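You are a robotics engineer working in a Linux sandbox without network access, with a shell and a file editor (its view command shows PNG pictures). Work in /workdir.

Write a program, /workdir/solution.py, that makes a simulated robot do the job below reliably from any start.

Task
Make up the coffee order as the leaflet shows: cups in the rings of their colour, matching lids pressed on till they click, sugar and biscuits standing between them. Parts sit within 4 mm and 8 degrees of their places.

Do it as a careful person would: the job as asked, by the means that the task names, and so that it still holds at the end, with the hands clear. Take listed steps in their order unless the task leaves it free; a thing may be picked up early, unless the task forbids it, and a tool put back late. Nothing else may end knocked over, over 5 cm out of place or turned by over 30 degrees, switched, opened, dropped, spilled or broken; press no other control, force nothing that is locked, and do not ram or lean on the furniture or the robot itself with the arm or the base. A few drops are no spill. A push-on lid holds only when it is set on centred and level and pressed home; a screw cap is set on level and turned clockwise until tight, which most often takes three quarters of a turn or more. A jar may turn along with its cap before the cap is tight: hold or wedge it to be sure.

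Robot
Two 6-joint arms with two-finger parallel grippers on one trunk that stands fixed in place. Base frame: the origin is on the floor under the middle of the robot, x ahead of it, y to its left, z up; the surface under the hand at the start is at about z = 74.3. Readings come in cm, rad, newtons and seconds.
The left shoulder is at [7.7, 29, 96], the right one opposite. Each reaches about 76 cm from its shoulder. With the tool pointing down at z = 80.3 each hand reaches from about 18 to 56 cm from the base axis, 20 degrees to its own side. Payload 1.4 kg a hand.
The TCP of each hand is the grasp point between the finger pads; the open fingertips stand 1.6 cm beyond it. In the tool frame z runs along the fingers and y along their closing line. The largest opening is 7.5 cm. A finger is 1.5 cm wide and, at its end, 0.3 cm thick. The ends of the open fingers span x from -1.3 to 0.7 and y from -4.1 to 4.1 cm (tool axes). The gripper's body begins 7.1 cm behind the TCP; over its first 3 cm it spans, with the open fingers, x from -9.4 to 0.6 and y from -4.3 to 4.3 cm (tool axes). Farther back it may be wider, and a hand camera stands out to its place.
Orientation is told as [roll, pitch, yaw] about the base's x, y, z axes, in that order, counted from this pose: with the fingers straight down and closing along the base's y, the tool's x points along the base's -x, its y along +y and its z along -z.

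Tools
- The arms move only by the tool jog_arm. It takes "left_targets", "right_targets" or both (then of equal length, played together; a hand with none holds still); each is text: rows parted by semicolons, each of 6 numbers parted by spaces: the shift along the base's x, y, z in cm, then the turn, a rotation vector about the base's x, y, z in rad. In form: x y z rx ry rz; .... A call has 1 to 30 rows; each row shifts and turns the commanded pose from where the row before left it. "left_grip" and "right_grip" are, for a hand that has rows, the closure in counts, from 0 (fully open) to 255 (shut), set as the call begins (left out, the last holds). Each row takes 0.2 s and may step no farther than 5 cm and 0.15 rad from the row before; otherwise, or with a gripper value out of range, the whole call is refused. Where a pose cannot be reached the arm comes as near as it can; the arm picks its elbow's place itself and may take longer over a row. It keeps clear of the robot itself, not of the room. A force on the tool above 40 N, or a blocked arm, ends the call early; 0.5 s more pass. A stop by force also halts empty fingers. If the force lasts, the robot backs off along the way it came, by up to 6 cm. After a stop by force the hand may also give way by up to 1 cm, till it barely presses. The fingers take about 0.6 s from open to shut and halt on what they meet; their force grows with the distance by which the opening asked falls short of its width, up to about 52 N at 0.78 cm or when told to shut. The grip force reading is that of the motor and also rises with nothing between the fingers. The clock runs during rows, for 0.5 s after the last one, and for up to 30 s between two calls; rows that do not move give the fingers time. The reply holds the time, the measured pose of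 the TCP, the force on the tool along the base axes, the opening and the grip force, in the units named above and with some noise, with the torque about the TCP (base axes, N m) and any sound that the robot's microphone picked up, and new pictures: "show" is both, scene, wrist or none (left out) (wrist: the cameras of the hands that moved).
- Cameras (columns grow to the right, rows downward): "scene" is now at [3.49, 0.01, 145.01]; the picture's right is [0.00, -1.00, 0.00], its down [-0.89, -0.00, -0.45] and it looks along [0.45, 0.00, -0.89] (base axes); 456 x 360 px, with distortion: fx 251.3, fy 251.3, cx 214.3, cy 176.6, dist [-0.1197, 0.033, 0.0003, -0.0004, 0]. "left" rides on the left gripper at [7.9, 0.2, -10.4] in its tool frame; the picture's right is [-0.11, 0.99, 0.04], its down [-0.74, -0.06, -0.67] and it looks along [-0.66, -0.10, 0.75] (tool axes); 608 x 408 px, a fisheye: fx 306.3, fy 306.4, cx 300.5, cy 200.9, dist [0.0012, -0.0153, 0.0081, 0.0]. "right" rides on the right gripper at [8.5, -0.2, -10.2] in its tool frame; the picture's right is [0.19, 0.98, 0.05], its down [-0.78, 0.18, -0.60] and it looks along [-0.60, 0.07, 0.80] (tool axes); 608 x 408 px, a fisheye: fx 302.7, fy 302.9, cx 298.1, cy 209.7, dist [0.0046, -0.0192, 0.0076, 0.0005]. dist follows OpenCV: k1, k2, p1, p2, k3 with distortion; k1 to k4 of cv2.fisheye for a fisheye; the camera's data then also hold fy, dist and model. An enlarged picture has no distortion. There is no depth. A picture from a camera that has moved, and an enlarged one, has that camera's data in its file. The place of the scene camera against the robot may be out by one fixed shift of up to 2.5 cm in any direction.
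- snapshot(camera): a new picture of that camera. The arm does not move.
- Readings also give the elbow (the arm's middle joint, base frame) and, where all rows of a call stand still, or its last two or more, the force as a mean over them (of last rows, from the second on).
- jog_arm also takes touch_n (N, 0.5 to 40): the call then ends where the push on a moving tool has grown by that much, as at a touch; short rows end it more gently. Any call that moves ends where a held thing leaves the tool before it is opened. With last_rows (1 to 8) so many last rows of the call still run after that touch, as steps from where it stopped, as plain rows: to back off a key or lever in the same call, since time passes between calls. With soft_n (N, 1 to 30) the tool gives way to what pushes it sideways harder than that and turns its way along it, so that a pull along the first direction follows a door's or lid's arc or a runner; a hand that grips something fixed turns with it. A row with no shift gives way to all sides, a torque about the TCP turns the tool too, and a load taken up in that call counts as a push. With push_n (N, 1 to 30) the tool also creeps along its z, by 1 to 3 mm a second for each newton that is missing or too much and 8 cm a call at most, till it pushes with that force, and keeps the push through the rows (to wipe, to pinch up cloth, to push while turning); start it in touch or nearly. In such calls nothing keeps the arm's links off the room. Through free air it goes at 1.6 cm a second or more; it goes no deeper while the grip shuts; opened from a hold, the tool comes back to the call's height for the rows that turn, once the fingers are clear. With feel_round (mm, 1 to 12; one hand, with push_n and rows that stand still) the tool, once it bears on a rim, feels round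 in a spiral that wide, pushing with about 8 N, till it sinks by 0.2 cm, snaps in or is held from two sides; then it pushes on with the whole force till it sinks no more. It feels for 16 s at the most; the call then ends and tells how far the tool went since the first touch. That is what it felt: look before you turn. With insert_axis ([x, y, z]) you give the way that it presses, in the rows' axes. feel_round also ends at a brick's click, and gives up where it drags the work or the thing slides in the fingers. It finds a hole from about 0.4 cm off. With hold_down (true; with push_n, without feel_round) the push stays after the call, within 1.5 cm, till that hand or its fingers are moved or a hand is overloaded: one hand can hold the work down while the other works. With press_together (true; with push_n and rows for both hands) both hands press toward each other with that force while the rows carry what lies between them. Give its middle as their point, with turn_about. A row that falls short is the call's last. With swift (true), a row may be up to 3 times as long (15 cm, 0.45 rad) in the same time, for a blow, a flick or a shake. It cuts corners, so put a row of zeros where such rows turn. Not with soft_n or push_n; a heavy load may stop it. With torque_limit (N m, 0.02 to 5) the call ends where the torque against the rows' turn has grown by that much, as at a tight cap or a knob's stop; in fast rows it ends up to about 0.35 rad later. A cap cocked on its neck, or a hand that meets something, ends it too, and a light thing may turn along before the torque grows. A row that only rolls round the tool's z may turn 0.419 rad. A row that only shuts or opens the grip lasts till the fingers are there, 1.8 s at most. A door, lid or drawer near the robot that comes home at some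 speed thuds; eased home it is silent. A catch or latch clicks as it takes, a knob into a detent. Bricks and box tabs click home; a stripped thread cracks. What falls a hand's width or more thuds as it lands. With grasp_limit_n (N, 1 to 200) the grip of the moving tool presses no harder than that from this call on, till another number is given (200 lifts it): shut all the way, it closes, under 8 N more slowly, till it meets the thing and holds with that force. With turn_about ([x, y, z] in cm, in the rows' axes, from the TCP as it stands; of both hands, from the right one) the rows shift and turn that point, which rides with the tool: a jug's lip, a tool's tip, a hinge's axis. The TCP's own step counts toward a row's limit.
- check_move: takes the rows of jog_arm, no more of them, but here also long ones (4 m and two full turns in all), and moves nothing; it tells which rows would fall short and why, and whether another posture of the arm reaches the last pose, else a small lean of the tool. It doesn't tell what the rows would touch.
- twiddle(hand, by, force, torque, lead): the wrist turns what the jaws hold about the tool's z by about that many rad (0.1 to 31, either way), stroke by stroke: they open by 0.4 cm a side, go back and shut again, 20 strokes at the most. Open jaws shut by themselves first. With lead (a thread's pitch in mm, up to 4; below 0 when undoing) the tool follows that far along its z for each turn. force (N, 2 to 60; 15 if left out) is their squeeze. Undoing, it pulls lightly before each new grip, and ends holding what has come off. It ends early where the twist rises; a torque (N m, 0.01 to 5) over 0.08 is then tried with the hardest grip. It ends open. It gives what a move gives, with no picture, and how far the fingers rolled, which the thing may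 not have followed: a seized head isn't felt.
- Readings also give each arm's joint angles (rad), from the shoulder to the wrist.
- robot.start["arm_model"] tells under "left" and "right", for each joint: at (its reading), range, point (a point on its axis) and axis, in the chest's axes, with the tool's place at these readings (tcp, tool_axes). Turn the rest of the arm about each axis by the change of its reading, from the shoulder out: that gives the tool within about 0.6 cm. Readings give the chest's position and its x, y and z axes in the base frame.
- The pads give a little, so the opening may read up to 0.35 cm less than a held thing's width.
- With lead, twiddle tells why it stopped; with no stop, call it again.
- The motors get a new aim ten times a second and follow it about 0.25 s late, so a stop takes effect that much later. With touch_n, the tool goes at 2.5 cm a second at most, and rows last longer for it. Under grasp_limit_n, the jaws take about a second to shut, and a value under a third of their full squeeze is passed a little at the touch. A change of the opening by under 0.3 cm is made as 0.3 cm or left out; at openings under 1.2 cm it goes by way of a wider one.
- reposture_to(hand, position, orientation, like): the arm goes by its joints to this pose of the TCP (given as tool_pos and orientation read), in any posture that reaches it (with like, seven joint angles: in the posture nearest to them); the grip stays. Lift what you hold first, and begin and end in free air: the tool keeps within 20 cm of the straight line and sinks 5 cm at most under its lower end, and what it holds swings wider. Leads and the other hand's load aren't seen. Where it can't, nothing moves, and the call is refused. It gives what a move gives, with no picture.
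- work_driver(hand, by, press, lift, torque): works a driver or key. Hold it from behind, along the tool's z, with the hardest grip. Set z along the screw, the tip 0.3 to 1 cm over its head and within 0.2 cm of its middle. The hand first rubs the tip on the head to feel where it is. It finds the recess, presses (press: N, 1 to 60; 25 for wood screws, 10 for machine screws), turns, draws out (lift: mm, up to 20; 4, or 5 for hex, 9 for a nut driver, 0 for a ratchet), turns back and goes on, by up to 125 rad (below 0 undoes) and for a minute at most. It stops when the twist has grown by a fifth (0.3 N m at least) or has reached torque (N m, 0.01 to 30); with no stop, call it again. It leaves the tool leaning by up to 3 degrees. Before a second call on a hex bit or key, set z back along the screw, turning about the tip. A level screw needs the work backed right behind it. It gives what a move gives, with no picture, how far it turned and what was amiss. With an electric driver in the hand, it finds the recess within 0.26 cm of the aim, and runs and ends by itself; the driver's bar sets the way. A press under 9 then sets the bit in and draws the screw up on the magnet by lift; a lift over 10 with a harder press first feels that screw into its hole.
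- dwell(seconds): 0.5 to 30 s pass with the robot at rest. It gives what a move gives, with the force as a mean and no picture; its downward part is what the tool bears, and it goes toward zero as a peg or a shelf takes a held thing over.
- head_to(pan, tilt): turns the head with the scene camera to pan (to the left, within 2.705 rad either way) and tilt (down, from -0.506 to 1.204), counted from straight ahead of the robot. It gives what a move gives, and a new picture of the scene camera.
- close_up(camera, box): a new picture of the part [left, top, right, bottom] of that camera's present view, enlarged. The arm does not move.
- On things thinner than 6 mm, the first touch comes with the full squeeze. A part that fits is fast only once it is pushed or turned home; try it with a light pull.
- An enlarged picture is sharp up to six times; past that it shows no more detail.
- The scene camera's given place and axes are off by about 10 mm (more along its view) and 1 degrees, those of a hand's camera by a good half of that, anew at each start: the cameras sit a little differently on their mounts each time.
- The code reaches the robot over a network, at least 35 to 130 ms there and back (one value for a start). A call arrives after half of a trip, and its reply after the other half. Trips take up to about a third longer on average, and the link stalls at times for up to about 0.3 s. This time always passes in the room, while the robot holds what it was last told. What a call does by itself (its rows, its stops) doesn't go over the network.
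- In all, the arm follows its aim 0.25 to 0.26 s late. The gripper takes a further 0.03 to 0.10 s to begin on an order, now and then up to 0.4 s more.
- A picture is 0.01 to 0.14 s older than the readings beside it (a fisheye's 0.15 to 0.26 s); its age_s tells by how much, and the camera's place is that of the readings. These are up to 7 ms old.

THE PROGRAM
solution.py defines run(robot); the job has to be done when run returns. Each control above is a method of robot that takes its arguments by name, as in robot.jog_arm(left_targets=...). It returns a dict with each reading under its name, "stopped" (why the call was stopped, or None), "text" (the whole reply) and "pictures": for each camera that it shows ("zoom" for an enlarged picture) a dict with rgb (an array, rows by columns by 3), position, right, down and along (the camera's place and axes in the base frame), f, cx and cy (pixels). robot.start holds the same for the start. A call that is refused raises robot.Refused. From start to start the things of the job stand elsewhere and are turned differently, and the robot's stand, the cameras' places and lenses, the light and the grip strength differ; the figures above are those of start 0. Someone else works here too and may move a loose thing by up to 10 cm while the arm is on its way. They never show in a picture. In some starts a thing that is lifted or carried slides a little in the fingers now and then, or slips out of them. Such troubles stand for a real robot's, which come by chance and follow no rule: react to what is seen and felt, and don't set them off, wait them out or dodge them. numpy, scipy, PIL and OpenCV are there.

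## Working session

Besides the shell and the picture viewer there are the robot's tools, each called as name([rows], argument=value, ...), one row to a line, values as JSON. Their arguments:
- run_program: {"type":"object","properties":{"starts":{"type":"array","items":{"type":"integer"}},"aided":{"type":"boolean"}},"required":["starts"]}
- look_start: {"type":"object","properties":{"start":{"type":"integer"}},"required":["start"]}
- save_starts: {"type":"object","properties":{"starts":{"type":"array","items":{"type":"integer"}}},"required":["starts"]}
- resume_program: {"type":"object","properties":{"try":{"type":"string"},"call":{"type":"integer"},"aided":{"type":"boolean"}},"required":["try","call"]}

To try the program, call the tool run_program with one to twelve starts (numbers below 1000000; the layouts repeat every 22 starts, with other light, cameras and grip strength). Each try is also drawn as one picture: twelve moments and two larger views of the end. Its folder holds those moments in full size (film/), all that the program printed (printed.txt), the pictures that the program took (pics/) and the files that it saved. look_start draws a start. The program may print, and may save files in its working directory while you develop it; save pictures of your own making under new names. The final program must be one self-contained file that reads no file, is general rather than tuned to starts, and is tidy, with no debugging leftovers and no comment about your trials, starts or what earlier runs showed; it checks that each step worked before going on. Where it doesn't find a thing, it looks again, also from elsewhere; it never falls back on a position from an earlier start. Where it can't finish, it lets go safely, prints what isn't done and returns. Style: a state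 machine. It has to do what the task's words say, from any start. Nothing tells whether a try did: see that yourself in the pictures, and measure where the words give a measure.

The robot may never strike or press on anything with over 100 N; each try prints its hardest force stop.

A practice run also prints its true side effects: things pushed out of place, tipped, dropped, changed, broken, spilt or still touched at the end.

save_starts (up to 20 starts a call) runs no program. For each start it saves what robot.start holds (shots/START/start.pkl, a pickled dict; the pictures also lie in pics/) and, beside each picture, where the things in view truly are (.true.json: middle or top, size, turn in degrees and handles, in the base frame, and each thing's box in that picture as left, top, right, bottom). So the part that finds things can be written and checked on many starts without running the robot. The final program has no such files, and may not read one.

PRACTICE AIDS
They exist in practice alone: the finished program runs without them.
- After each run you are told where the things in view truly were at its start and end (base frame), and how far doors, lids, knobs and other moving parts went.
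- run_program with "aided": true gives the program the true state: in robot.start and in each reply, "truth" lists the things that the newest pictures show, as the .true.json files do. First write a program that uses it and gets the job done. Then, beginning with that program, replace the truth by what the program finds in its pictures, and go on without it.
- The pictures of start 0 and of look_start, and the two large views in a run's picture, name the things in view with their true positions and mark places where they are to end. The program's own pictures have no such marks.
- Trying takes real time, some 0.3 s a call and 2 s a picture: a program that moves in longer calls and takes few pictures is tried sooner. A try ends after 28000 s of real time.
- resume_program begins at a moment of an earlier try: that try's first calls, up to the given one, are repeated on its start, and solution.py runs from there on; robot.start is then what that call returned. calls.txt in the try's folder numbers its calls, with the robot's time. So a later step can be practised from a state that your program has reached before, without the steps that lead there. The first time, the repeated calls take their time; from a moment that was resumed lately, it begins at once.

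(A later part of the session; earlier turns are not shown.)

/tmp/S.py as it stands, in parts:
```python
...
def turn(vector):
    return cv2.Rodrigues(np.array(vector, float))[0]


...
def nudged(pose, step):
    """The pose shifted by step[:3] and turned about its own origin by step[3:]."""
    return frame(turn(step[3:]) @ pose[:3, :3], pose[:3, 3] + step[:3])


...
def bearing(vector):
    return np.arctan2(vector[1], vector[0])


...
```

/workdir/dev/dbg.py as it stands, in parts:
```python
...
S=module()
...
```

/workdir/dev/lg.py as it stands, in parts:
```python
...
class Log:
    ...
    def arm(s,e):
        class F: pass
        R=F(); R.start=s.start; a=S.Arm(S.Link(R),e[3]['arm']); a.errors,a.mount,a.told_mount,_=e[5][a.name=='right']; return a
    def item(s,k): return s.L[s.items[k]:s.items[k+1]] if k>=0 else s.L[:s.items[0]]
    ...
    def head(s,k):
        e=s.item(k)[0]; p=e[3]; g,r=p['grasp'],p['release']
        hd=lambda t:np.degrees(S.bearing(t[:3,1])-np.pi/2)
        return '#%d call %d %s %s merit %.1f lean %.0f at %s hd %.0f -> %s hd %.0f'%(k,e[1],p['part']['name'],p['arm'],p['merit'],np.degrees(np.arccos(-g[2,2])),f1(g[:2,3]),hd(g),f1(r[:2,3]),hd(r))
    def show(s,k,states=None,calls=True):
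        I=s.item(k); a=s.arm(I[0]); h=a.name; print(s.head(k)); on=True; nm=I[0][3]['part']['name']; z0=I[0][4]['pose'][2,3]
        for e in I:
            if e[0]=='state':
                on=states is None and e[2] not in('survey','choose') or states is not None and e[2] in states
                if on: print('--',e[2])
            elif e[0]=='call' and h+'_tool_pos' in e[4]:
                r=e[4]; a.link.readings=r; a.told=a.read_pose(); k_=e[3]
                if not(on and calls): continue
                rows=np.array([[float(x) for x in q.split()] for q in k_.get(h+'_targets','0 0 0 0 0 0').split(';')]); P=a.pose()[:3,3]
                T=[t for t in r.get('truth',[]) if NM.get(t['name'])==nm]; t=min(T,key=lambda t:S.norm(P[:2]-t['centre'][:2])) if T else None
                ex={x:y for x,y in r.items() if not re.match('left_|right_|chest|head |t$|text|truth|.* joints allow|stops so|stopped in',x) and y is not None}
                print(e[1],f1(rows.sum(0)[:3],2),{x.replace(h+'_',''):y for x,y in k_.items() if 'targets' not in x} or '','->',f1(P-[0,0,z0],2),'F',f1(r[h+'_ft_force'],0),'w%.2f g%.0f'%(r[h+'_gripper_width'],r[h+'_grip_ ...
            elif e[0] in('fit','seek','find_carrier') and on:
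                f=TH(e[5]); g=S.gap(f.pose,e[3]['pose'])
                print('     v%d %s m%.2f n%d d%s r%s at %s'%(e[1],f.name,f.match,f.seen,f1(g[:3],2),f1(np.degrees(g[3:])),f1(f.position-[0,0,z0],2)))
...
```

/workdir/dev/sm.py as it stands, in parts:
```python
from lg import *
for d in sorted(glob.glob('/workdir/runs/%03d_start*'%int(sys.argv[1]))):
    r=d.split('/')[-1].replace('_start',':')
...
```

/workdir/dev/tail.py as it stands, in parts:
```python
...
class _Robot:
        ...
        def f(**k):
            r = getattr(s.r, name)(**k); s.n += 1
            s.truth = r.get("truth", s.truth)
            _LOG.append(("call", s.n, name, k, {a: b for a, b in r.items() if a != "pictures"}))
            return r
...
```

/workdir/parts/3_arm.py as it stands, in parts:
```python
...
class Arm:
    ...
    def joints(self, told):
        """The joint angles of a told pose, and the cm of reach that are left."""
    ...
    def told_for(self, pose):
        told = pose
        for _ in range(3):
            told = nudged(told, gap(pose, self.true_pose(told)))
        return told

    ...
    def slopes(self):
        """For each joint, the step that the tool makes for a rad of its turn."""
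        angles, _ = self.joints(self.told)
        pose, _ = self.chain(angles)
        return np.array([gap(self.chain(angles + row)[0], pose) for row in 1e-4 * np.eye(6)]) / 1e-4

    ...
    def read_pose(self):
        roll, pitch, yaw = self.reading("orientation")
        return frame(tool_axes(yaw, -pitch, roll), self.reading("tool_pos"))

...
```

run_program(starts=[12,14,16,95,200,223], aided=true)

```text
start 12: the program ran to its end; ended at 401 s after 475 calls; force stops 0; side effects: none; picture: runs/028_start12/film.png
truly, at the start (base frame, cm): cup carrier middle [40.5, 2.5, 76.0], turned 57.0 degrees; black piccolo cup middle [30.6, 23.6, 77.5], turned -98.0 degrees; black piccolo cup middle [45.7, 20.4, 77.5], turned -109.0 degrees; white piccolo cup middle [36.3, -20.7, 77.5], turned -114.0 degrees; white piccolo cup middle [46.9, -24.1, 77.5], turned -80.0 degrees; wrapped biscuit middle [61.5, 25.6, 78.6], turned 83.0 degrees; sugar stick middle [62.2, 31.5, 78.8]; wrapped biscuit middle [58.0, -25.8, 78.6], turned 83.0 degrees; sugar stick middle [57.2, -31.7, 78.8]; black piccolo lid middle [35.7, 35.4, 75.3], turned -106.0 degrees; black piccolo lid middle [51.7, 31.6, 75.3], turned -46.0 degrees; white piccolo lid middle [29.1, -33.9, 75.3], turned 36.0 degrees; white piccolo lid middle [47.9, -36.8, 75.3], turned 47.0 degrees; sugar caddy middle [57.6, -28.5, 75.8], turned -97.0 degrees
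truly, at the end (base frame, cm): cup carrier middle [40.5, 2.5, 76.0], turned 57.0 degrees; black piccolo cup middle [30.6, 23.6, 77.5], turned -98.0 degrees; black piccolo cup middle [45.7, 20.4, 77.5], turned -109.0 degrees; white piccolo cup middle [36.3, -20.7, 77.5], turned -114.0 degrees; white piccolo cup middle [46.9, -24.1, 77.5], turned -80.0 degrees; wrapped biscuit middle [61.5, 25.6, 78.6], turned 83.0 degrees; sugar stick middle [42.4, 1.4, 78.6]; wrapped biscuit middle [58.0, -25.8, 78.6], turned 83.0 degrees; sugar stick middle [38.8, 3.6, 78.5]; black piccolo lid middle [35.7, 35.4, 75.3], turned -106.0 degrees; black piccolo lid middle [51.7, 31.6, 75.3], turned -46.0 degrees; white piccolo lid middle [29.1, -33.9, 75.3], turned 36.0 degrees; white piccolo lid middle [47.9, -36.8, 75.3], turned 47.0 degrees
Not done: white cup, black cup, white cup, black cup, white lid, black lid, white lid, black lid, biscuit, biscuit
calls 475 views 300 real 947 cpu 48

start 14: the program ran to its end; ended at 256 s after 214 calls; force stops 0; side effects: none; picture: runs/028_start14/film.png
truly, at the start (base frame, cm): cup carrier middle [45.2, 10.0, 76.3], turned -165.0 degrees; black piccolo cup middle [31.8, 27.2, 77.9], turned 35.0 degrees; black piccolo cup middle [43.6, 25.9, 77.9], turned -68.0 degrees; white piccolo cup middle [39.3, -14.6, 77.9], turned -61.0 degrees; white piccolo cup middle [54.5, -4.4, 77.9], turned -70.0 degrees; wrapped biscuit middle [55.3, 32.4, 79.1], turned 107.0 degrees; sugar stick middle [53.5, 38.3, 79.2]; wrapped biscuit middle [70.0, -13.4, 79.1], turned 95.0 degrees; sugar stick middle [70.5, -19.6, 79.2]; black piccolo lid middle [28.0, 36.5, 75.5], turned -2.0 degrees; black piccolo lid middle [40.8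, 40.2, 75.5], turned -11.0 degrees; white piccolo lid middle [37.1, -27.7, 75.5], turned -12.0 degrees; white piccolo lid middle [52.1, -15.2, 75.5], turned 77.0 degrees; sugar caddy middle [54.5, 35.2, 76.1], turned -73.0 degrees; leaflet middle [73.0, 16.9, 87.7], turned -86.0 degrees
truly, at the end (base frame, cm): cup carrier middle [45.2, 10.0, 76.3], turned -165.0 degrees; black piccolo cup middle [31.8, 27.2, 77.9], turned 35.0 degrees; black piccolo cup middle [43.6, 25.9, 77.9], turned -68.0 degrees; white piccolo cup middle [39.3, -14.6, 77.9], turned -61.0 degrees; white piccolo cup middle [54.5, -4.4, 77.9], turned -70.0 degrees; wrapped biscuit middle [55.3, 32.4, 79.1], turned 107.0 degrees; sugar stick middle [44.7, 12.1, 79.0]; wrapped biscuit middle [70.0, -13.4, 79.1], turned 95.0 degrees; sugar stick middle [45.8, 7.9, 79.0]; black piccolo lid middle [28.0, 36.5, 75.5], turned -2.0 degrees; black piccolo lid middle [40.8, 40.2, 75.5], turned -11.0 degrees; white piccolo lid middle [37.1, -27.7, 75.5], turned -12.0 degrees; white piccolo lid middle [52.1, -15.2, 75.5], turned 77.0 degrees; sugar caddy middle [54.5, 35.2, 76.1], turned -73.0 degrees
truly, parts that move: label print key slides from 0 (shut) to 3 (open) mm: -0 at the start, -0 to -0 on the way, -0 at the end
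Not done: white cup, black cup, white cup, black cup, white lid, black lid, white lid, black lid, biscuit, biscuit
calls 214 views 122 real 466 cpu 35

start 16: the program ran to its end; ended at 385 s after 380 calls; force stops 0; side effects: none; picture: runs/028_start16/film.png
truly, at the start (base frame, cm): cup carrier middle [42.4, 4.1, 75.8], turned -7.0 degrees; black piccolo cup middle [36.7, 21.8, 77.5], turned 67.0 degrees; black piccolo cup middle [49.0, 22.2, 77.5], turned -57.0 degrees; white piccolo cup middle [35.9, -16.9, 77.5], turned -133.0 degrees; white piccolo cup middle [47.5, -19.0, 77.5], turned 152.0 degrees; wrapped biscuit middle [59.0, 24.2, 78.7], turned 89.0 degrees; sugar stick middle [59.1, 30.6, 78.8]; wrapped biscuit middle [58.1, -16.5, 78.7], turned 78.0 degrees; sugar stick middle [56.7, -22.7, 78.8]; black piccolo lid middle [34.0, 33.6, 75.1], turned -91.0 degrees; black piccolo lid middle [44.9, 37.1, 75.1], turned -42.0 degrees; white piccolo lid middle [36.5, -33.2, 75.1], turned 85.0 degrees; white piccolo lid middle [47.8, -37.7, 75.1], turned 74.0 degrees; sugar caddy middle [57.5, -19.4, 75.6], turned -102.0 degrees; sugar caddy middle [59.1, 27.2, 75.6], turned -91.0 degrees
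truly, at the end (base frame, cm): cup carrier middle [42.4, 4.1, 75.8], turned -7.0 degrees; black piccolo cup middle [36.7, 21.8, 77.5], turned 67.0 degrees; black piccolo cup middle [49.0, 22.2, 77.5], turned -57.0 degrees; white piccolo cup middle [35.9, -16.9, 77.5], turned -133.0 degrees; white piccolo cup middle [47.5, -19.0, 77.5], turned 152.0 degrees; wrapped biscuit middle [59.0, 24.2, 78.7], turned 89.0 degrees; sugar stick middle [42.8, 6.3, 78.6]; wrapped biscuit middle [58.1, -16.5, 78.7], turned 78.0 degrees; sugar stick middle [42.0, 1.9, 78.6]; black piccolo lid middle [34.0, 33.6, 75.1], turned -91.0 degrees; black piccolo lid middle [44.9, 37.1, 75.1], turned -42.0 degrees; white piccolo lid middle [36.5, -33.2, 75.1], turned 85.0 degrees; white piccolo lid middle [47.8, -37.7, 75.1], turned 74.0 degrees
Not done: white cup, black cup, white cup, black cup, white lid, black lid, white lid, black lid, biscuit, biscuit
calls 380 views 233 real 832 cpu 43

start 95: the program ran to its end; ended at 305 s after 292 calls; force stops 0; side effects: none; picture: runs/028_start95/film.png
truly, at the start (base frame, cm): cup carrier middle [33.3, 4.8, 75.2], turned -177.0 degrees; black piccolo cup middle [21.8, 23.5, 76.8], turned -96.0 degrees; black piccolo cup middle [36.4, 20.4, 76.8], turned -83.0 degrees; white piccolo cup middle [29.4, -17.5, 76.8], turned -80.0 degrees; white piccolo cup middle [37.9, -16.8, 76.8], turned -120.0 degrees; wrapped biscuit middle [52.6, 25.4, 77.9], turned 76.0 degrees; sugar stick middle [54.0, 31.2, 78.0]; wrapped biscuit middle [47.4, -26.0, 77.9], turned 75.0 degrees; sugar stick middle [45.9, -31.8, 78.0]; black piccolo lid middle [31.6, 36.1, 74.5], turned -142.0 degrees; black piccolo lid middle [44.2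, 33.3, 74.5], turned -65.0 degrees; white piccolo lid middle [26.0, -31.3, 74.5], turned -13.0 degrees; white piccolo lid middle [34.9, -34.8, 74.5], turned 41.0 degrees; sugar caddy middle [53.3, 28.1, 75.0], turned -104.0 degrees; leaflet middle [66.2, 0.4, 87.9], turned -100.0 degrees; sugar caddy middle [46.7, -28.7, 75.0], turned -105.0 degrees
truly, at the end (base frame, cm): cup carrier middle [33.3, 4.8, 75.2], turned -177.0 degrees; black piccolo cup middle [21.8, 23.5, 76.8], turned -96.0 degrees; black piccolo cup middle [36.4, 20.4, 76.8], turned -83.0 degrees; white piccolo cup middle [29.4, -17.5, 76.8], turned -80.0 degrees; white piccolo cup middle [37.9, -16.8, 76.8], turned -120.0 degrees; wrapped biscuit middle [52.6, 25.4, 77.9], turned 76.0 degrees; sugar stick middle [33.3, 6.9, 77.8]; wrapped biscuit middle [47.4, -26.0, 77.9], turned 75.0 degrees; sugar stick middle [33.4, 2.7, 77.8]; black piccolo lid middle [31.6, 36.1, 74.5], turned -142.0 degrees; black piccolo lid middle [44.2, 33.3, 74.5], turned -65.0 degrees; white piccolo lid middle [26.0, -31.3, 74.5], turned -13.0 degrees; white piccolo lid middle [34.9, -34.8, 74.5], turned 41.0 degrees; sugar caddy middle [46.7, -28.7, 75.0], turned -105.0 degrees
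Not done: white cup, black cup, white cup, black cup, white lid, black lid, white lid, black lid, biscuit, biscuit
calls 292 views 171 real 624 cpu 35

start 200: the program ran to its end; ended at 336 s after 329 calls; force stops 0; side effects: none; picture: runs/028_start200/film.png
truly, at the start (base frame, cm): cup carrier middle [41.7, 6.3, 74.6], turned 90.0 degrees; black piccolo cup middle [30.7, 27.8, 76.1], turned 67.0 degrees; black piccolo cup middle [45.8, 25.5, 76.1], turned -69.0 degrees; white piccolo cup middle [40.6, -13.7, 76.1], turned -80.0 degrees; white piccolo cup middle [49.0, -13.6, 76.1], turned -92.0 degrees; wrapped biscuit middle [58.5, 28.5, 77.1], turned 115.0 degrees; sugar stick middle [56.2, 33.6, 77.2]; wrapped biscuit middle [63.5, -13.1, 77.1], turned 88.0 degrees; sugar stick middle [63.3, -18.7, 77.2]; black piccolo lid middle [33.1, 39.9, 74.0], turned -65.0 degrees; black piccolo lid middle [51.1, 45.0, 74.0], turned -62.0 degrees; white piccolo lid middle [40.9, -24.9, 74.0], turned -52.0 degrees; white piccolo lid middle [55.6, -27.4, 74.0], turned 100.0 degrees; sugar caddy middle [57.4, 30.9, 74.4], turned -65.0 degrees; leaflet middle [76.5, 6.4, 85.8], turned -84.0 degrees
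truly, at the end (base frame, cm): cup carrier middle [41.7, 6.3, 74.6], turned 90.0 degrees; black piccolo cup middle [30.7, 27.8, 76.1], turned 67.0 degrees; black piccolo cup middle [45.8, 25.5, 76.1], turned -69.0 degrees; white piccolo cup middle [40.6, -13.7, 76.1], turned -80.0 degrees; white piccolo cup middle [49.0, -13.6, 76.1], turned -92.0 degrees; wrapped biscuit middle [58.5, 28.5, 77.1], turned 115.0 degrees; sugar stick middle [43.7, 6.3, 77.1]; wrapped biscuit middle [63.5, -13.1, 77.1], turned 88.0 degrees; sugar stick middle [39.8, 6.4, 77.0]; black piccolo lid middle [33.1, 39.9, 74.0], turned -65.0 degrees; black piccolo lid middle [51.1, 45.0, 74.0], turned -62.0 degrees; white piccolo lid middle [40.9, -24.9, 74.0], turned -52.0 degrees; white piccolo lid middle [55.6, -27.4, 74.0], turned 100.0 degrees
Not done: white cup, black cup, white cup, black cup, white lid, black lid, white lid, black lid, biscuit, biscuit
calls 329 views 201 real 690 cpu 40

start 223: the program ran to its end; ended at 349 s after 359 calls; force stops 0; side effects: none; picture: runs/028_start223/film.png
truly, at the start (base frame, cm): cup carrier middle [42.6, 0.1, 75.3], turned -175.0 degrees; black piccolo cup middle [36.1, 23.3, 76.8], turned -85.0 degrees; black piccolo cup middle [59.6, 15.6, 76.8], turned -60.0 degrees; white piccolo cup middle [31.6, -16.5, 76.8], turned -106.0 degrees; white piccolo cup middle [43.8, -19.2, 76.8], turned -37.0 degrees; wrapped biscuit middle [64.9, 26.1, 77.9], turned 86.0 degrees; sugar stick middle [65.1, 31.8, 78.0]; wrapped biscuit middle [66.2, -17.5, 77.9], turned 66.0 degrees; sugar stick middle [63.8, -22.7, 78.0]; black piccolo lid middle [41.4, 37.2, 74.6], turned 138.0 degrees; black piccolo lid middle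 [50.1, 27.3, 74.6], turned -92.0 degrees; white piccolo lid middle [39.4, -34.4, 74.6], turned -22.0 degrees; white piccolo lid middle [56.0, -32.3, 74.6], turned 60.0 degrees; sugar caddy middle [65.0, 28.8, 75.1], turned -92.0 degrees
truly, at the end (base frame, cm): cup carrier middle [42.6, 0.1, 75.3], turned -175.0 degrees; black piccolo cup middle [36.1, 23.3, 76.8], turned -85.0 degrees; black piccolo cup middle [59.6, 15.6, 76.8], turned -60.0 degrees; white piccolo cup middle [31.6, -16.5, 76.8], turned -106.0 degrees; white piccolo cup middle [43.8, -19.2, 76.8], turned -37.0 degrees; wrapped biscuit middle [64.9, 26.1, 77.9], turned 86.0 degrees; sugar stick middle [42.7, -2.0, 77.8]; wrapped biscuit middle [66.2, -17.5, 77.9], turned 66.0 degrees; sugar stick middle [42.4, 2.0, 77.8]; black piccolo lid middle [41.4, 37.2, 74.6], turned 138.0 degrees; black piccolo lid middle [50.1, 27.3, 74.6], turned -92.0 degrees; white piccolo lid middle [39.4, -34.4, 74.6], turned -22.0 degrees; white piccolo lid middle [56.0, -32.3, 74.6], turned 60.0 degrees
Not done: white cup, black cup, white cup, black cup, white lid, black lid, white lid, black lid, biscuit, biscuit
calls 359 views 222 real 745 cpu 42
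```

```bash
cd /workdir/dev && export OMP_NUM_THREADS=1 && python3 sm.py 28 && cat > t104.py <<'EOF'
from lg import *
for d in sorted(glob.glob('/workdir/runs/%03d_start*'%int(sys.argv[1]))):
    r=d.split('/')[-1].replace('_start',':')
    if len(sys.argv)>2 and r.split(':')[1] not in sys.argv[2:]: continue
    g=Log(r)
    for k in range(len(g.items)-1):
        I=g.item(k)
        if 'stick' not in I[0][3]['part']['name']: continue
        print('==',r,g.head(k)); rows=[]; lag=0
        a=I[0][3]['release']; hd=S.bearing(a[:3,3]-S.SHOULDER*(1,1 if I[0][3]['arm']=='left' else -1,1)); R=S.turn(-hd*S.UP)
        for e in I:
            if e[0]=='hole': rows.append([e[7],e[1],e[2],*(R@e[3])[:2],e[4],0,e[8]])
            if e[0]=='print': rows[-1][6]=e[2]
        rows=np.array(rows)
        for v in np.unique(rows[:,0]):
            q=rows[rows[:,0]==v]
            print(' T%d c%d w%d n%d'%(v,q[0,1],q[0,7],len(q)),' '.join('%.2f(%d,%d)%s%s'%(x[2],round(100*x[3]),round(100*x[4]),'L%d'%round(100*x[6]) if abs(x[6])>.04 else '','m%.2f'%x[5] if x[5]<.8 else '') for x in q))
EOF
python3 t104.py 28
```

```text
== 028:12
#0 c40 sugar stick r m2.0 t0 l20>20 agcmATmATmATmATmATIRC  
#1 c271 sugar stick l m1.6 t0 l30>30 agcmATmATmATmATIRC  
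== 028:14
== 028:16
#0 c42 sugar stick r m1.8 t0 l20>20 agcmATmATmATIRC  
#1 c210 sugar stick l m1.8 t0 l25>25 agcmATmATmATIRC [(225, '12 (left hand): the held thing left the tool;')] 
== 028:200
#0 c42 sugar stick l m2.0 t0 l20>20 agcmATmATIRC  
#1 c164 sugar stick r m1.4 t0 l34>34 agcmATmATmATIRC  
== 028:223
#1 c125 sugar stick r m1.3 t0 l38>38 agcmATmATmATmATmATIRC  
== 028:95
#0 c45 sugar stick r m2.0 t0 l20>20 agcmATmATmATIRC  
== 028:12 #0 call 40 sugar stick right merit 2.0 lean 20 at [57.0 -31.3] hd 4 -> [38.7 3.7] hd 45
 T1 c74 w1 n7 1.40(1,0) 1.30(-3,-1)L-6 0.92(3,-1) 0.84(-2,-3) 0.59(4,-4) 0.43(-9,-3) 0.00(8,0)
 T2 c111 w1 n8 1.51(4,-1) 1.25(4,0) 0.82(-5,1) 0.71(-4,1) 0.62(-10,0) 0.43(-5,0) 0.18(-9,0) -0.05(-18,2)
 T3 c149 w1 n6 1.53(7,3) 1.36(-2,4) 1.07(-3,5) 0.80(6,2) 0.51(16,-2) 0.15(26,-2)
 T4 c183 w1 n7 1.38(9,2) 1.27(-7,4) 0.96(1,4) 0.75(2,0) 0.66(-6,-4) 0.16(15,-2) 0.02(19,-1)
 T5 c220 w1 n13 1.42(7,0) 1.25(-10,1) 1.11(-6,3) 0.67(12,0) 0.50(-13,8) 0.23(3,8) 0.05(2,8) -0.08(-1,7) -0.28(-5,8) -0.42(-4,8)m0.80 -0.90(4,7)m0.74 -0.92(5,2)m0.71 -1.11(-4,3)m0.74
== 028:12 #1 call 271 sugar stick left merit 1.6 lean 30 at [62.0 31.6] hd -3 -> [42.1 1.8] hd -39
 T1 c305 w1 n8 1.59(-3,3) 1.34(6,0) 1.13(2,0) 0.94(-1,1) 0.74(4,2) 0.45(3,2)L6 0.17(-7,6) -0.03(-1,8)
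 T2 c343 w1 n7 1.43(1,6) 1.07(15,7) 0.96(-12,-1) 0.72(-17,0) 0.53(-8,0) 0.37(-13,0) -0.05(10,-2)
 T3 c380 w1 n11 1.69(-7,4) 1.54(-1,-3) 1.38(-4,-3) 1.02(12,-4) 0.98(-1,-2) 0.65(12,-1) 0.52(4,0) 0.30(5,0) 0.06(9,3) -0.20(4,3) -0.43(4,2)L33
 T4 c427 w1 n12 1.52(5,3) 1.30(-1,5) 0.97(-4,-15) 0.72(2,1) 0.62(3,2) 0.46(-2,0) 0.15(-1,-6) 0.07(-1,-7) -0.25(5,-6) -0.47(6,-8) -0.74(7,-9) -1.09(11,-8)
== 028:14 #0 call 44 sugar stick left merit 2.0 lean 20 at [54.3 38.1] hd 12 -> [45.3 12.0] hd -21
 T1 c78 w1 n13 1.62(-3,5) 1.48(6,6) 1.16(1,3) 0.99(1,3) 0.81(-7,5) 0.52(0,0) 0.34(-4,0)m0.75 0.14(3,-1) -0.15(4,-2) -0.41(-5,-2) -0.60(-9,-1) -0.81(3,-1) -1.00(-5,-1)
== 028:14 #1 call 129 sugar stick right merit 0.6 lean 54 at [71.6 -19.8] hd 8 -> [46.4 7.5] hd 39
 T1 c163 w1 n13 1.62(-3,-3) 1.53(-9,-1) 1.21(9,-3) 0.83(12,6) 0.61(-15,8)m0.77 0.46(5,10)m0.76 0.40(-8,9)m0.74 0.07(3,-7) -0.07(-3,-3) -0.24(-3,-5) -0.48(2,-1) -0.86(9,-4) -1.03(3,2)
== 028:16 #0 call 42 sugar stick right merit 1.8 lean 20 at [56.0 -22.5] hd 10 -> [41.5 1.7] hd 41
 T1 c76 w1 n8 1.44(1,9) 1.27(6,8) 1.20(-3,-3) 1.02(-3,-3) 0.72(6,-3) 0.50(-4,-4) 0.16(3,-2) -0.06(9,-1)
 T2 c116 w1 n8 1.42(13,2) 1.26(1,3) 1.07(0,5) 0.72(-14,3) 0.52(-6,3) 0.46(-10,2) 0.25(-14,-4) -0.12(9,-4)
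 T3 c156 w1 n14 1.59(5,1) 1.39(5,2) 1.18(1,4) 1.07(-1,3) 0.85(9,3) 0.51(15,-1) 0.30(4,-1) 0.21(-5,0) -0.07(5,0) -0.28(2,1) -0.48(1,1) -0.70(4,-1) -0.93(4,-1) -1.28(6,-2)
== 028:16 #1 call 210 sugar stick left merit 1.8 lean 25 at [58.2 30.6] hd 2 -> [42.0 6.4] hd -31
 T1 c246 w1 n9 1.53(4,6) 1.28(3,5) 1.12(1,4) 0.91(-1,-4) 0.71(-7,-2)m0.79 0.46(1,-1)m0.79 0.31(1,-1)m0.78 0.07(-6,-3) -0.15(-4,-2)L9
 T2 c289 w1 n8 1.58(-9,4) 1.32(10,-2) 1.11(3,-2) 0.91(-5,-1) 0.76(-12,2)m0.79 0.58(-12,3) 0.34(-8,3)m0.78 -0.02(5,2)
 T3 c329 w1 n13 1.54(-7,5) 1.37(0,3) 1.04(10,0) 0.88(-4,3) 0.56(19,1) 0.36(7,2) 0.10(7,-1) -0.07(-2,-2)m0.79 -0.30(7,-3) -0.51(-5,-2) -0.70(7,-3) -0.90(9,-3) -1.13(-2,3)m0.79
== 028:200 #0 call 42 sugar stick left merit 2.0 lean 20 at [55.6 33.8] hd 2 -> [43.1 6.8] hd -30
 T1 c76 w1 n8 1.76(-8,5) 1.49(3,4) 1.31(0,-4) 1.10(2,-5) 0.89(3,-6) 0.68(-5,-5) 0.41(-7,-4) 0.11(14,0)
 T2 c114 w1 n13 1.53(-1,1) 1.39(1,1) 1.16(-1,-1) 0.98(-9,0) 0.72(-12,3) 0.51(-7,2)m0.79 0.22(-6,2) 0.07(-8,-6) -0.15(-9,-5) -0.58(3,-1) -0.56(-4,-1) -0.82(-7,3) -1.04(-4,5)
== 028:200 #1 call 164 sugar stick right merit 1.4 lean 34 at [62.6 -18.3] hd 15 -> [39.2 6.6] hd 30
 T1 c199 w1 n8 1.55(17,17) 1.32(-19,7) 1.13(-3,-8) 0.97(3,-8) 0.82(-4,-7) 0.67(-9,-10) 0.31(12,3)m0.77 0.04(13,2)
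 T2 c237 w1 n9 1.56(-1,0) 1.27(0,0) 1.02(-3,0) 0.98(-14,1) 0.78(-12,-2) 0.41(10,10)m0.77 0.21(0,8)m0.75 -0.07(-1,8) -0.30(-2,5)L9
 T3 c278 w1 n13 1.54(1,-1) 1.38(-1,-1) 1.15(-1,-1) 0.90(6,-1) 0.61(8,-3)m0.77 0.50(1,-4)m0.71 0.19(1,-4)m0.77 0.07(-2,-3) -0.32(12,6)m0.76 -0.51(14,6)m0.77 -0.72(12,6) -0.98(4,2) -1.04(-5,-1)m0.78
== 028:223 #0 call 40 sugar stick left merit 1.4 lean 34 at [64.9 32.0] hd 4 -> [42.8 -1.5] hd -43
 T1 c74 w1 n13 1.53(1,8) 1.41(-11,1) 0.98(16,-3) 0.67(15,-3) 0.60(-18,0) 0.25(0,-1) 0.18(-2,-1) -0.03(-3,-1) -0.31(0,-2) -0.49(1,-1) -0.78(0,-2)m0.79 -0.90(-3,-2) -1.16(-3,-1)
== 028:223 #1 call 125 sugar stick right merit 1.3 lean 38 at [63.8 -22.3] hd 12 -> [42.4 2.2] hd 17
 T1 c159 w1 n7 1.46(15,8) 1.15(8,1) 0.91(3,-11) 0.89(-18,-12) 0.50(-1,-1) 0.42(-9,5) -0.03(8,6)
 T2 c194 w1 n9 1.54(18,6) 1.02(31,8) 0.82(-37,-7) 0.65(1,-2) 0.56(1,-2) 0.45(-10,-2) 0.26(-19,-2) 0.09(-11,0) -0.23(-10,1)L9
 T3 c235 w1 n7 1.45(11,4) 1.24(6,-4) 1.08(5,-5) 0.71(16,-4) 0.56(-6,2) 0.22(18,3) -0.04(19,6)
 T4 c270 w1 n7 1.55(0,-2) 1.36(-4,-3) 1.10(-6,-14) 0.85(-7,-14) 0.69(-2,5)L6 0.22(11,-2) 0.07(15,-4)
 T5 c305 w1 n14 1.81(-15,4) 1.36(13,6) 1.36(5,6) 1.07(17,7) 0.77(-9,2) 0.64(-8,3) 0.36(12,5) 0.10(9,4) -0.02(-1,4) -0.22(-8,-2) -0.55(3,-3) -0.72(-7,-3) -0.83(-4,-1) -1.13(7,2)
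== 028:95 #0 call 45 sugar stick right merit 2.0 lean 20 at [45.3 -32.2] hd -2 -> [33.0 2.0] hd 50
 T1 c80 w1 n8 1.46(21,8) 1.28(-2,8) 1.07(-14,9) 0.83(-8,-1) 0.60(6,-2) 0.38(12,-3) 0.25(-5,-2) 0.00(-10,-1)
 T2 c118 w1 n7 1.48(10,7) 1.19(3,8) 1.00(0,8) 0.72(-14,0) 0.60(-20,-1) 0.28(0,-2) -0.07(13,-2)
 T3 c155 w1 n13 1.46(5,1) 1.26(-3,2) 1.09(3,3) 0.75(2,0) 0.52(0,-2) 0.31(3,-2) 0.19(7,-2) -0.09(9,-2) -0.37(3,-3) -0.46(1,-3) -0.74(13,-2) -0.96(6,-2) -1.20(2,-1)
== 028:95 #1 call 205 sugar stick left merit 1.9 lean 20 at [53.5 30.5] hd 6 -> [32.8 6.5] hd -46
 T1 c240 w1 n13 1.47(-12,4) 1.29(-6,-1) 0.99(8,-1) 0.81(-4,3) 0.60(-6,3) 0.54(-7,3)m0.79 0.25(9,2) 0.04(-3,1) -0.21(2,2) -0.41(-5,-3) -0.64(3,-5) -0.99(2,-5) -1.14(-6,-4)
```

```bash
cd /workdir/dev && export OMP_NUM_THREADS=1 && cat > t105.py <<'EOF'
from lg import *
out=[]
for d in sorted(glob.glob('/workdir/runs/%03d_start*'%int(sys.argv[1]))):
    r=d.split('/')[-1].replace('_start',':')
    g=Log(r)
    for k in range(len(g.items)-1):
        I=g.item(k)
        if 'stick' not in I[0][3]['part']['name']: continue
        a=g.arm(I[0]); h=a.name; prev=None; rows=None
        p=I[0][3]['release']; hd=S.bearing(p[:3,3]-a.shoulder); R=S.turn(-hd*S.UP)
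        for e in I:
            if e[0]=='call' and h+'_targets' in e[3]:
                rows=np.array([[float(x) for x in q.split()] for q in e[3][h+'_targets'].split(';')])
            if e[0]=='hole':
                told=a.told_for(e[5]); q=a.joints(told)[0]
                if prev is not None and prev[0][7]==e[7]:
                    a.told=prev[1]; J=a.slopes()
                    thr=rows[0]@np.linalg.inv(J); want=rows[1:].sum(0)@np.linalg.inv(J); got=q-prev[2]
                    out.append(dict(r=r,k=k,v=e[7],thr=thr,want=want,got=got,way0=R@prev[0][3],way1=R@e[3],d=R@(e[6]-prev[0][6]),h=e[2],J=J,R=R))
                prev=(e,told,q)
pickle.dump(out,open('/tmp/steps%s.pkl'%sys.argv[1],'wb'))
for o in out[:75]:
    print(o['r'][4:],o['k'],o['v'],'h%.2f'%o['h'],' '.join('%5.1f/%5.1f>%5.1f |'%(1e3*o['thr'][j],1e3*o['want'][j],1e3*o['got'][j]) for j in (1,2,3)),'way %3.0f read %3.0f seen %3.0f'%(100*o['way0'][0],100*o['d'][0],100*(o['way0'][0]-o['way1'][0])))
EOF
python3 t105.py 28
```

```text
12 0 1 h1.30   0.0/  2.7>  3.6 |  -0.0/  4.6> -1.8 |   0.0/ -7.4> -2.7 | way   1 read   9 seen   4
12 0 1 h0.92   0.0/  2.6>  1.3 |  -0.0/  4.5> 13.4 |   0.0/ -6.4>-13.5 | way  -3 read -13 seen  -6
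12 0 1 h0.84  -0.0/  2.8>  2.4 |  -0.0/  4.5> -0.7 |   0.0/ -8.2> -2.9 | way   3 read   7 seen   6
12 0 1 h0.59   0.0/  2.8>  1.6 |  -0.0/  4.3>  7.6 |   0.0/ -6.5> -8.2 | way  -2 read  -7 seen  -6
12 0 1 h0.43   0.0/  2.9>  3.8 |  -0.0/  4.3>  0.5 |   0.0/ -8.3> -7.2 | way   4 read  12 seen  13
12 0 1 h0.00  -0.0/  2.8>  1.4 |   0.0/  4.0> 15.3 |  -0.0/ -4.3>-13.6 | way  -9 read -20 seen -17
12 0 2 h1.25  -0.0/  2.7>  4.4 |   0.0/  4.8>  2.9 |  -0.0/-10.0> -6.0 | way   4 read  -0 seen  -0
12 0 2 h0.82   0.0/  2.8>  3.0 |  -0.0/  4.7> 13.5 |   0.0/-10.0>-21.3 | way   4 read   8 seen   9
12 0 2 h0.71  -0.0/  2.8> -0.7 |   0.0/  4.4>  6.4 |  -0.0/ -7.2> -6.6 | way  -5 read  -3 seen  -1
12 0 2 h0.62  -0.0/  2.8>  0.4 |   0.0/  4.3>  3.5 |  -0.0/ -7.4> -6.8 | way  -4 read   6 seen   6
12 0 2 h0.43   0.0/  2.8>  0.8 |  -0.0/  4.2>  6.2 |   0.0/ -5.6> -6.9 | way -10 read  -5 seen  -5
12 0 2 h0.18   0.0/  2.9>  6.1 |  -0.0/  4.2> -0.2 |   0.0/ -7.2> -5.0 | way  -5 read   4 seen   4
12 0 2 h-0.05  -0.0/  2.9>  3.6 |   0.0/  4.0>  4.2 |  -0.0/ -5.8>-11.0 | way  -9 read  10 seen   8
12 0 3 h1.36   0.0/  2.7>  3.2 |  -0.0/  4.6>  1.6 |   0.0/ -7.8> -6.4 | way   7 read   7 seen   8
12 0 3 h1.07  -0.0/  2.6>  4.1 |   0.0/  4.4>  5.0 |  -0.0/ -5.2> -9.5 | way  -2 read   2 seen   1
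12 0 3 h0.80  -0.0/  2.7>  0.5 |   0.0/  4.2> 10.7 |  -0.0/ -4.8>-10.3 | way  -3 read -10 seen  -9
12 0 3 h0.51  -0.0/  2.9> -0.3 |   0.0/  4.3> 12.5 |  -0.0/ -7.4>-11.3 | way   6 read -13 seen -10
12 0 3 h0.15  -0.0/  3.1>  9.2 |   0.0/  4.4> -2.0 |  -0.0/-10.6> -0.4 | way  16 read  -8 seen -10
12 0 4 h1.27  -0.0/  2.8>  1.5 |   0.0/  4.8>  2.7 |  -0.0/-10.0> -9.1 | way   9 read  14 seen  15
12 0 4 h0.96   0.0/  2.6>  2.7 |  -0.0/  4.4>  7.6 |  -0.0/ -5.3> -8.4 | way  -7 read  -8 seen  -8
12 0 4 h0.75  -0.0/  2.8>  4.4 |   0.0/  4.4>  1.1 |  -0.0/ -7.6> -3.3 | way   1 read  -2 seen  -1
12 0 4 h0.66  -0.0/  2.9>  1.1 |   0.0/  4.4>  2.4 |  -0.0/ -7.7> -6.2 | way   2 read   8 seen   8
12 0 4 h0.16  -0.0/  2.8> 10.6 |   0.0/  4.2>  1.0 |  -0.0/ -5.3> -1.6 | way  -6 read -19 seen -21
12 0 4 h0.02  -0.0/  3.2>  3.3 |   0.0/  4.4> -0.3 |  -0.0/-11.5> -0.2 | way  15 read  -4 seen  -4
12 0 5 h1.25   0.0/  2.7>  4.8 |  -0.0/  4.8> -0.6 |   0.0/ -9.3> -8.0 | way   7 read  18 seen  17
12 0 5 h1.11   0.0/  2.5> -0.1 |  -0.0/  4.3>  6.2 |   0.0/ -4.1> -6.7 | way -10 read  -3 seen  -4
12 0 5 h0.67  -0.0/  2.6>  6.5 |   0.0/  4.4>  5.6 |  -0.0/ -5.4> -3.4 | way  -6 read -22 seen -18
12 0 5 h0.50   0.0/  3.0>  5.2 |  -0.0/  4.6> -0.9 |   0.0/-10.6>-10.7 | way  12 read  26 seen  24
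12 0 5 h0.23   0.0/  2.7> -0.1 |  -0.0/  4.0> 11.2 |   0.0/ -3.4> -9.0 | way -13 read -16 seen -16
12 0 5 h0.05  -0.0/  2.9>  2.6 |   0.0/  4.2>  2.9 |  -0.0/ -8.0> -5.9 | way   3 read   2 seen   1
12 0 5 h-0.08  -0.0/  3.0>  3.0 |   0.0/  4.1>  0.3 |  -0.0/ -7.6> -3.1 | way   2 read   2 seen   3
12 0 5 h-0.28  -0.0/  3.0>  4.0 |   0.0/  4.0>  1.5 |  -0.0/ -6.8> -6.8 | way  -1 read   7 seen   4
12 0 5 h-0.42  -0.0/  2.9>  2.9 |   0.0/  3.9>  1.1 |  -0.0/ -5.5> -5.9 | way  -5 read   8 seen  -1
12 0 5 h-0.90  -0.0/  3.0>  7.7 |   0.0/  3.9>  5.4 |  -0.0/ -5.7> -3.9 | way  -4 read -24 seen  -9
12 0 5 h-0.92  -0.0/  3.2>  0.4 |   0.0/  3.8>  0.3 |  -0.0/ -8.2> -0.2 | way   4 read  -1 seen  -1
12 0 5 h-1.11  -0.0/  3.3>  5.4 |   0.0/  3.8> -1.1 |  -0.0/ -8.5> -7.4 | way   5 read  16 seen   9
12 1 1 h1.34  -0.0/  3.3>  1.0 |   0.0/  4.0>  9.3 |  -0.0/ -6.7> -9.5 | way  -3 read -11 seen  -9
12 1 1 h1.13   0.0/  3.7>  4.1 |  -0.0/  4.3>  2.9 |   0.0/ -9.8> -7.9 | way   6 read   5 seen   5
12 1 1 h0.94   0.0/  3.6>  4.5 |  -0.0/  4.0>  0.7 |   0.0/ -8.2> -4.9 | way   2 read   3 seen   3
12 1 1 h0.74   0.0/  3.6>  1.9 |  -0.0/  3.9>  5.8 |   0.0/ -7.3> -7.3 | way  -1 read  -5 seen  -4
12 1 1 h0.45  -0.0/  3.8>  5.6 |   0.0/  4.0>  3.4 |  -0.0/ -8.8> -8.2 | way   4 read  -0 seen   1
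12 1 1 h0.17  -0.0/  3.8>  3.9 |   0.0/  3.8>  8.2 |  -0.0/ -8.6>-17.7 | way   3 read  12 seen  10
12 1 1 h-0.03   0.0/  3.6>  2.9 |  -0.0/  3.4>  3.6 |   0.0/ -5.2> -4.5 | way  -7 read  -7 seen  -6
12 1 2 h1.07   0.0/  3.7>  8.1 |  -0.0/  4.3> -0.2 |   0.0/ -9.7>  1.1 | way   1 read -16 seen -14
12 1 2 h0.96  -0.0/  4.3>  5.1 |   0.0/  4.7> -0.6 |  -0.0/-14.4>-12.4 | way  15 read  30 seen  27
12 1 2 h0.72   0.0/  3.3>  6.1 |  -0.0/  3.6> -0.0 |  -0.0/ -5.0> -4.9 | way -12 read   3 seen   4
12 1 2 h0.53   0.0/  3.2> -0.0 |  -0.0/  3.4>  9.1 |   0.0/ -3.5>-10.1 | way -17 read  -7 seen  -8
12 1 2 h0.37  -0.0/  3.6>  0.8 |   0.0/  3.6>  6.7 |  -0.0/ -6.3>-10.4 | way  -8 read   2 seen   4
12 1 2 h-0.05  -0.0/  3.5>  7.9 |   0.0/  3.4>  2.5 |  -0.0/ -4.9> -0.6 | way -13 read -23 seen -23
12 1 3 h1.54  -0.0/  3.0> -0.2 |   0.0/  3.6>  6.5 |  -0.0/ -3.3> -5.9 | way  -7 read  -8 seen  -7
12 1 3 h1.38  -0.0/  3.3>  0.6 |   0.0/  3.9>  7.5 |  -0.0/ -5.6>-12.1 | way  -1 read   5 seen   4
12 1 3 h1.02   0.0/  3.2>  6.8 |  -0.0/  3.7>  2.5 |   0.0/ -4.3> -2.1 | way  -4 read -16 seen -16
12 1 3 h0.98   0.0/  3.8>  0.1 |  -0.0/  4.2>  3.3 |   0.0/ -9.8> -8.5 | way  12 read  11 seen  12
12 1 3 h0.65   0.0/  3.4>  3.1 |  -0.0/  3.7>  8.2 |   0.0/ -5.5> -8.5 | way  -1 read -14 seen -13
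12 1 3 h0.52   0.0/  3.9>  4.6 |  -0.0/  4.0> -1.3 |   0.0/ -9.9> -4.1 | way  12 read   9 seen   8
12 1 3 h0.30  -0.0/  3.7>  3.5 |   0.0/  3.7>  4.5 |  -0.0/ -7.2> -8.3 | way   4 read  -0 seen  -1
12 1 3 h0.06  -0.0/  3.8>  4.2 |   0.0/  3.7>  3.2 |  -0.0/ -7.5> -5.9 | way   5 read  -4 seen  -4
12 1 3 h-0.20   0.0/  4.0>  6.4 |  -0.0/  3.7>  0.8 |   0.0/ -8.9> -6.6 | way   9 read   4 seen   5
12 1 3 h-0.43   0.0/  3.9>  4.3 |  -0.0/  3.5>  3.6 |   0.0/ -7.1> -8.2 | way   4 read   1 seen   0
12 1 4 h1.30   0.0/  3.7>  5.4 |  -0.0/  4.3>  1.0 |  -0.0/ -9.4> -6.3 | way   5 read   5 seen   6
12 1 4 h0.97   0.0/  3.5>  7.1 |   0.0/  4.0>  3.2 |   0.0/ -7.2> -9.7 | way  -1 read   3 seen   3
12 1 4 h0.72   0.0/  3.4>  5.0 |  -0.0/  3.7>  1.7 |   0.0/ -6.0> -3.9 | way  -4 read  -4 seen  -6
12 1 4 h0.62   0.0/  3.7>  1.2 |  -0.0/  3.9>  2.2 |  -0.0/ -8.1> -2.6 | way   2 read  -3 seen  -1
12 1 4 h0.46  -0.0/  3.8>  1.4 |   0.0/  3.9>  5.9 |  -0.0/ -8.5>-11.0 | way   3 read   6 seen   5
12 1 4 h0.15   0.0/  3.6>  7.1 |   0.0/  3.6>  1.7 |   0.0/ -6.7> -6.4 | way  -2 read  -1 seen  -1
12 1 4 h0.07  -0.0/  3.7> -1.0 |   0.0/  3.6>  5.7 |  -0.0/ -7.0> -6.3 | way  -1 read  -3 seen  -1
12 1 4 h-0.25   0.0/  3.8>  3.7 |  -0.0/  3.6>  8.1 |   0.0/ -7.3>-12.3 | way  -1 read  -4 seen  -5
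12 1 4 h-0.47  -0.0/  4.1>  6.1 |   0.0/  3.6> -0.7 |  -0.0/ -9.1> -3.7 | way   5 read   2 seen  -1
12 1 4 h-0.74  -0.0/  4.1>  4.6 |   0.0/  3.6>  4.6 |  -0.0/ -9.4> -9.0 | way   6 read  -1 seen  -2
12 1 4 h-1.09   0.0/  4.3>  8.7 |  -0.0/  3.6> -0.1 |   0.0/ -9.9> -4.4 | way   7 read  -4 seen  -4
14 0 1 h1.48  -0.0/  3.0> -1.4 |   0.0/  4.6>  8.1 |  -0.0/ -6.8> -6.8 | way  -3 read  -9 seen  -8
14 0 1 h1.16  -0.0/  3.1>  8.4 |   0.0/  4.7> -0.0 |  -0.0/ -9.3> -7.1 | way   6 read   8 seen   5
14 0 1 h0.99  -0.0/  3.1>  1.1 |   0.0/  4.5>  6.1 |  -0.0/ -7.8> -8.2 | way   1 read  -1 seen  -1
14 0 1 h0.81  -0.0/  3.2>  4.0 |   0.0/  4.4>  1.1 |  -0.0/ -8.0> -5.8 | way   1 read   6 seen   8
14 0 1 h0.52  -0.0/  3.1>  3.0 |   0.0/  4.2>  7.8 |  -0.0/ -5.6> -9.2 | way  -7 read  -8 seen  -6
```

```bash
cd /workdir/dev && export OMP_NUM_THREADS=1 && cat > t106.py <<'EOF'
from lg import *
seqs=[]
for run in sys.argv[1:]:
  for d in sorted(glob.glob('/workdir/runs/%03d_start*'%int(run))):
    r=d.split('/')[-1].replace('_start',':')
    g=Log(r)
    for k in range(len(g.items)-1):
        I=g.item(k)
        if 'stick' not in I[0][3]['part']['name']: continue
        a=g.arm(I[0]); h=a.name; cmd=None; cur=None; st=None
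        p=I[0][3]['release']; hd=S.bearing(p[:3,3]-a.shoulder); R=S.turn(-hd*S.UP)
        for e in I:
            if e[0]=='state':
                st=e[2]
                if st=='aim': cur=[]; seqs.append((r,k,cur))
            if e[0]=='call' and h+'_targets' in e[3]:
                rows=np.array([[float(x) for x in q.split()] for q in e[3][h+'_targets'].split(';')])
                a.link.readings=e[4]; a.told=a.read_pose()
                if cmd is None or e[4]['stopped']: cmd=a.told
                else:
                    for row in rows: cmd=S.nudged(cmd,row)
                if st in('aim','thread','insert') and rows.sum(0)[2]<0:
                    J=a.slopes(); foot=np.array([0,0,-4.5]); Jf=(J[:,:3]+np.cross(J[:,3:],foot))@R.T
                    cur.append((st,rows.sum(0)[2],a.joints(cmd)[0],a.joints(a.told)[0],Jf))
pickle.dump(seqs,open('/tmp/seqs.pkl','wb'))
for r,k,c in seqs[:8]:
    L=np.array([1e3*(x[2]-x[3]) for x in c]); L-=L[2:].mean(0)
    print(r,k,' '.join('%5s'%(x[0][0]+'%.1f'%-x[1]) for x in c))
    for j in(1,2,3): print('   j%d   '%j,' '.join('%5.1f'%v for v in L[:,j]))
    print('   rad  ',' '.join('%5.0f'%(-.1*l[1:4]@x[4][1:4,0]) for l,x in zip(L,c)), c[-1][4][1:4,0].round(), c[-1][4][1:4,2].round())
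EOF
python3 t106.py 28
```

```text
028:12 0  a1.5  a2.4  a1.5  a0.6  t0.2  t0.2  t0.2  t0.2  t0.2  t0.2
   j1      3.1  -2.2   2.2  -2.7  -1.2  -1.1   0.6   0.5   0.2   1.5
   j2    -15.7   6.4  -2.3   3.4   4.2  -1.9   0.9   0.1   3.3  -7.8
   j3      8.2  -5.4   0.8  -2.0  -2.5   2.3  -1.1  -1.6  -2.5   6.6
   rad     -24     3    -2     2     6    -2     1    -3     5    -7 [-17. -37. -29.] [-45. -28.  -4.]
028:12 0  a1.2  a2.6  a1.2  a0.6  t0.2  t0.2  t0.2  t0.2  t0.2  t0.2  t0.2
   j1      1.9  -1.0  -0.8  -2.2  -4.9  -2.9   0.9   1.5   3.9   1.9   2.6
   j2      2.3   4.8   3.2   6.0   9.1  -1.8  -4.8  -2.4  -4.2  -1.5  -3.6
   j3     -0.4  -5.2  -3.0  -5.4  -9.2   2.2   3.5   1.1   1.9   1.2   7.7
   rad       8     0     2     3    -1    -5    -6    -3    -4     1    13 [-17. -37. -29.] [-45. -28.  -4.]
028:12 0  a2.7  a2.0  a0.6  t0.2  t0.2  t0.2  t0.2  t0.2
   j1     -7.4  -2.1  -0.7  -0.6  -2.0   1.6   3.6  -2.0
   j2     -1.2   5.0   4.5   5.6   5.7  -3.8  -8.9  -3.0
   j3      1.3  -4.0  -4.9  -4.6  -1.5   6.5   7.4  -2.9
   rad     -10     3     1     6    13     7    -6   -23 [-17. -37. -29.] [-45. -28.  -4.]
028:12 0  a1.2  a2.6  a1.2  a0.6  t0.2  t0.2  t0.2  t0.2  t0.2  t0.2
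   j1      3.3   5.3   2.6   1.2   2.3   2.6  -0.1   1.7  -6.3  -4.0
   j2      4.0  -5.4  -1.7  -3.2  -1.9  -6.1   0.2   2.2   4.6   5.7
   j3     -7.4   3.9   1.9   3.6   3.8   7.5   1.5  -0.8  -4.6 -12.9
   rad      -5    -0     3     1     8     3     5     9    -7   -23 [-17. -37. -29.] [-45. -28.  -4.]
028:12 0  a0.9  a2.3  a1.9  a0.4  t0.2  t0.2  t0.2  t0.2  t0.2  t0.2  t0.2  t0.2  t0.2  t0.2  t0.2  t0.2  i0.5  i0.5  i0.1  i0.1
   j1     -7.9   8.7   5.2   4.0   2.0   4.7   0.7  -3.8   2.0   1.3   2.0   0.1   0.3  -2.7  -0.6  -3.9  -3.7  -3.6  -2.3  -1.7
   j2     -0.9  -6.1 -10.5  -8.3  -1.7  -4.7  -6.2   2.0  -8.4  -5.8  -3.1   1.5   3.5  -0.2   4.4  10.6  13.5   2.2   6.7   4.3
   j3     -2.7   3.2   6.8   3.8   0.5   5.5   3.6   1.8   8.7   6.0   2.2   0.6   1.7   1.6  -7.3  -9.6 -10.6  -2.5  -7.3  -5.5
   rad     -19    -0   -10   -13    -2     6   -11     6    -2    -2    -2     8    19    -1    -5     5    14    -6     0    -3 [-19. -39. -29.] [-45. -27.  -4.]
028:12 1  a1.4  a2.1  a1.4  a0.5  t0.2  t0.2  t0.2  t0.2  t0.2  t0.2  t0.2
   j1     -0.7  -2.4  -2.2  -0.3   0.3   1.2  -0.9   0.7   0.1  -0.1   1.0
   j2     -5.9   4.4   2.1   1.0  -2.1  -1.0   3.4   2.1   1.3  -2.8  -4.0
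   j3      0.6  -0.1   0.1   1.2   2.4   0.5  -4.2  -4.4  -4.1   4.2   4.2
   rad     -20    12     5     7    -1    -0    -0    -3    -6     1    -2 [-17. -39. -28.] [-44. -30.  -8.]
028:12 1  a3.1  a1.7  a0.6  t0.2  t0.2  t0.2  t0.2  t0.2  t0.2
   j1      1.4   4.8   4.1  -0.6  -0.0  -3.8   0.0   1.0  -0.7
   j2      3.2  -2.8  -6.3  -0.9   2.5   7.7  -0.7   0.2  -2.5
   j3     -2.9   3.0   7.0  -4.4  -4.8  -6.3   3.4   3.4   1.8
   rad       5     5     2   -16    -4     6     7    12    -6 [-17. -39. -28.] [-44. -30.  -8.]
028:12 1  a1.1  a2.5  a1.3  a0.4  t0.2  t0.2  t0.2  t0.2  t0.2  t0.2  t0.2  t0.2  t0.2  t0.2
   j1     -0.1  -0.7  -5.3  -3.8  -1.6   1.4  -2.2   2.4   3.0   2.3   3.0   2.3  -0.5  -1.2
   j2     -0.3   1.8  -0.0   4.4   2.7  -1.8  -0.3  -0.6  -6.2  -0.9  -1.6  -0.5   2.3   2.5
   j3      1.8  -9.2   1.3  -4.6  -1.7   4.2   1.9   1.8   6.3  -0.2  -0.1  -2.4  -3.6  -2.9
   rad       4   -20    -4    -2     3     7     1     6    -2    -0    -1    -5    -2    -0 [-17. -39. -28.] [-44. -30.  -8.]
```

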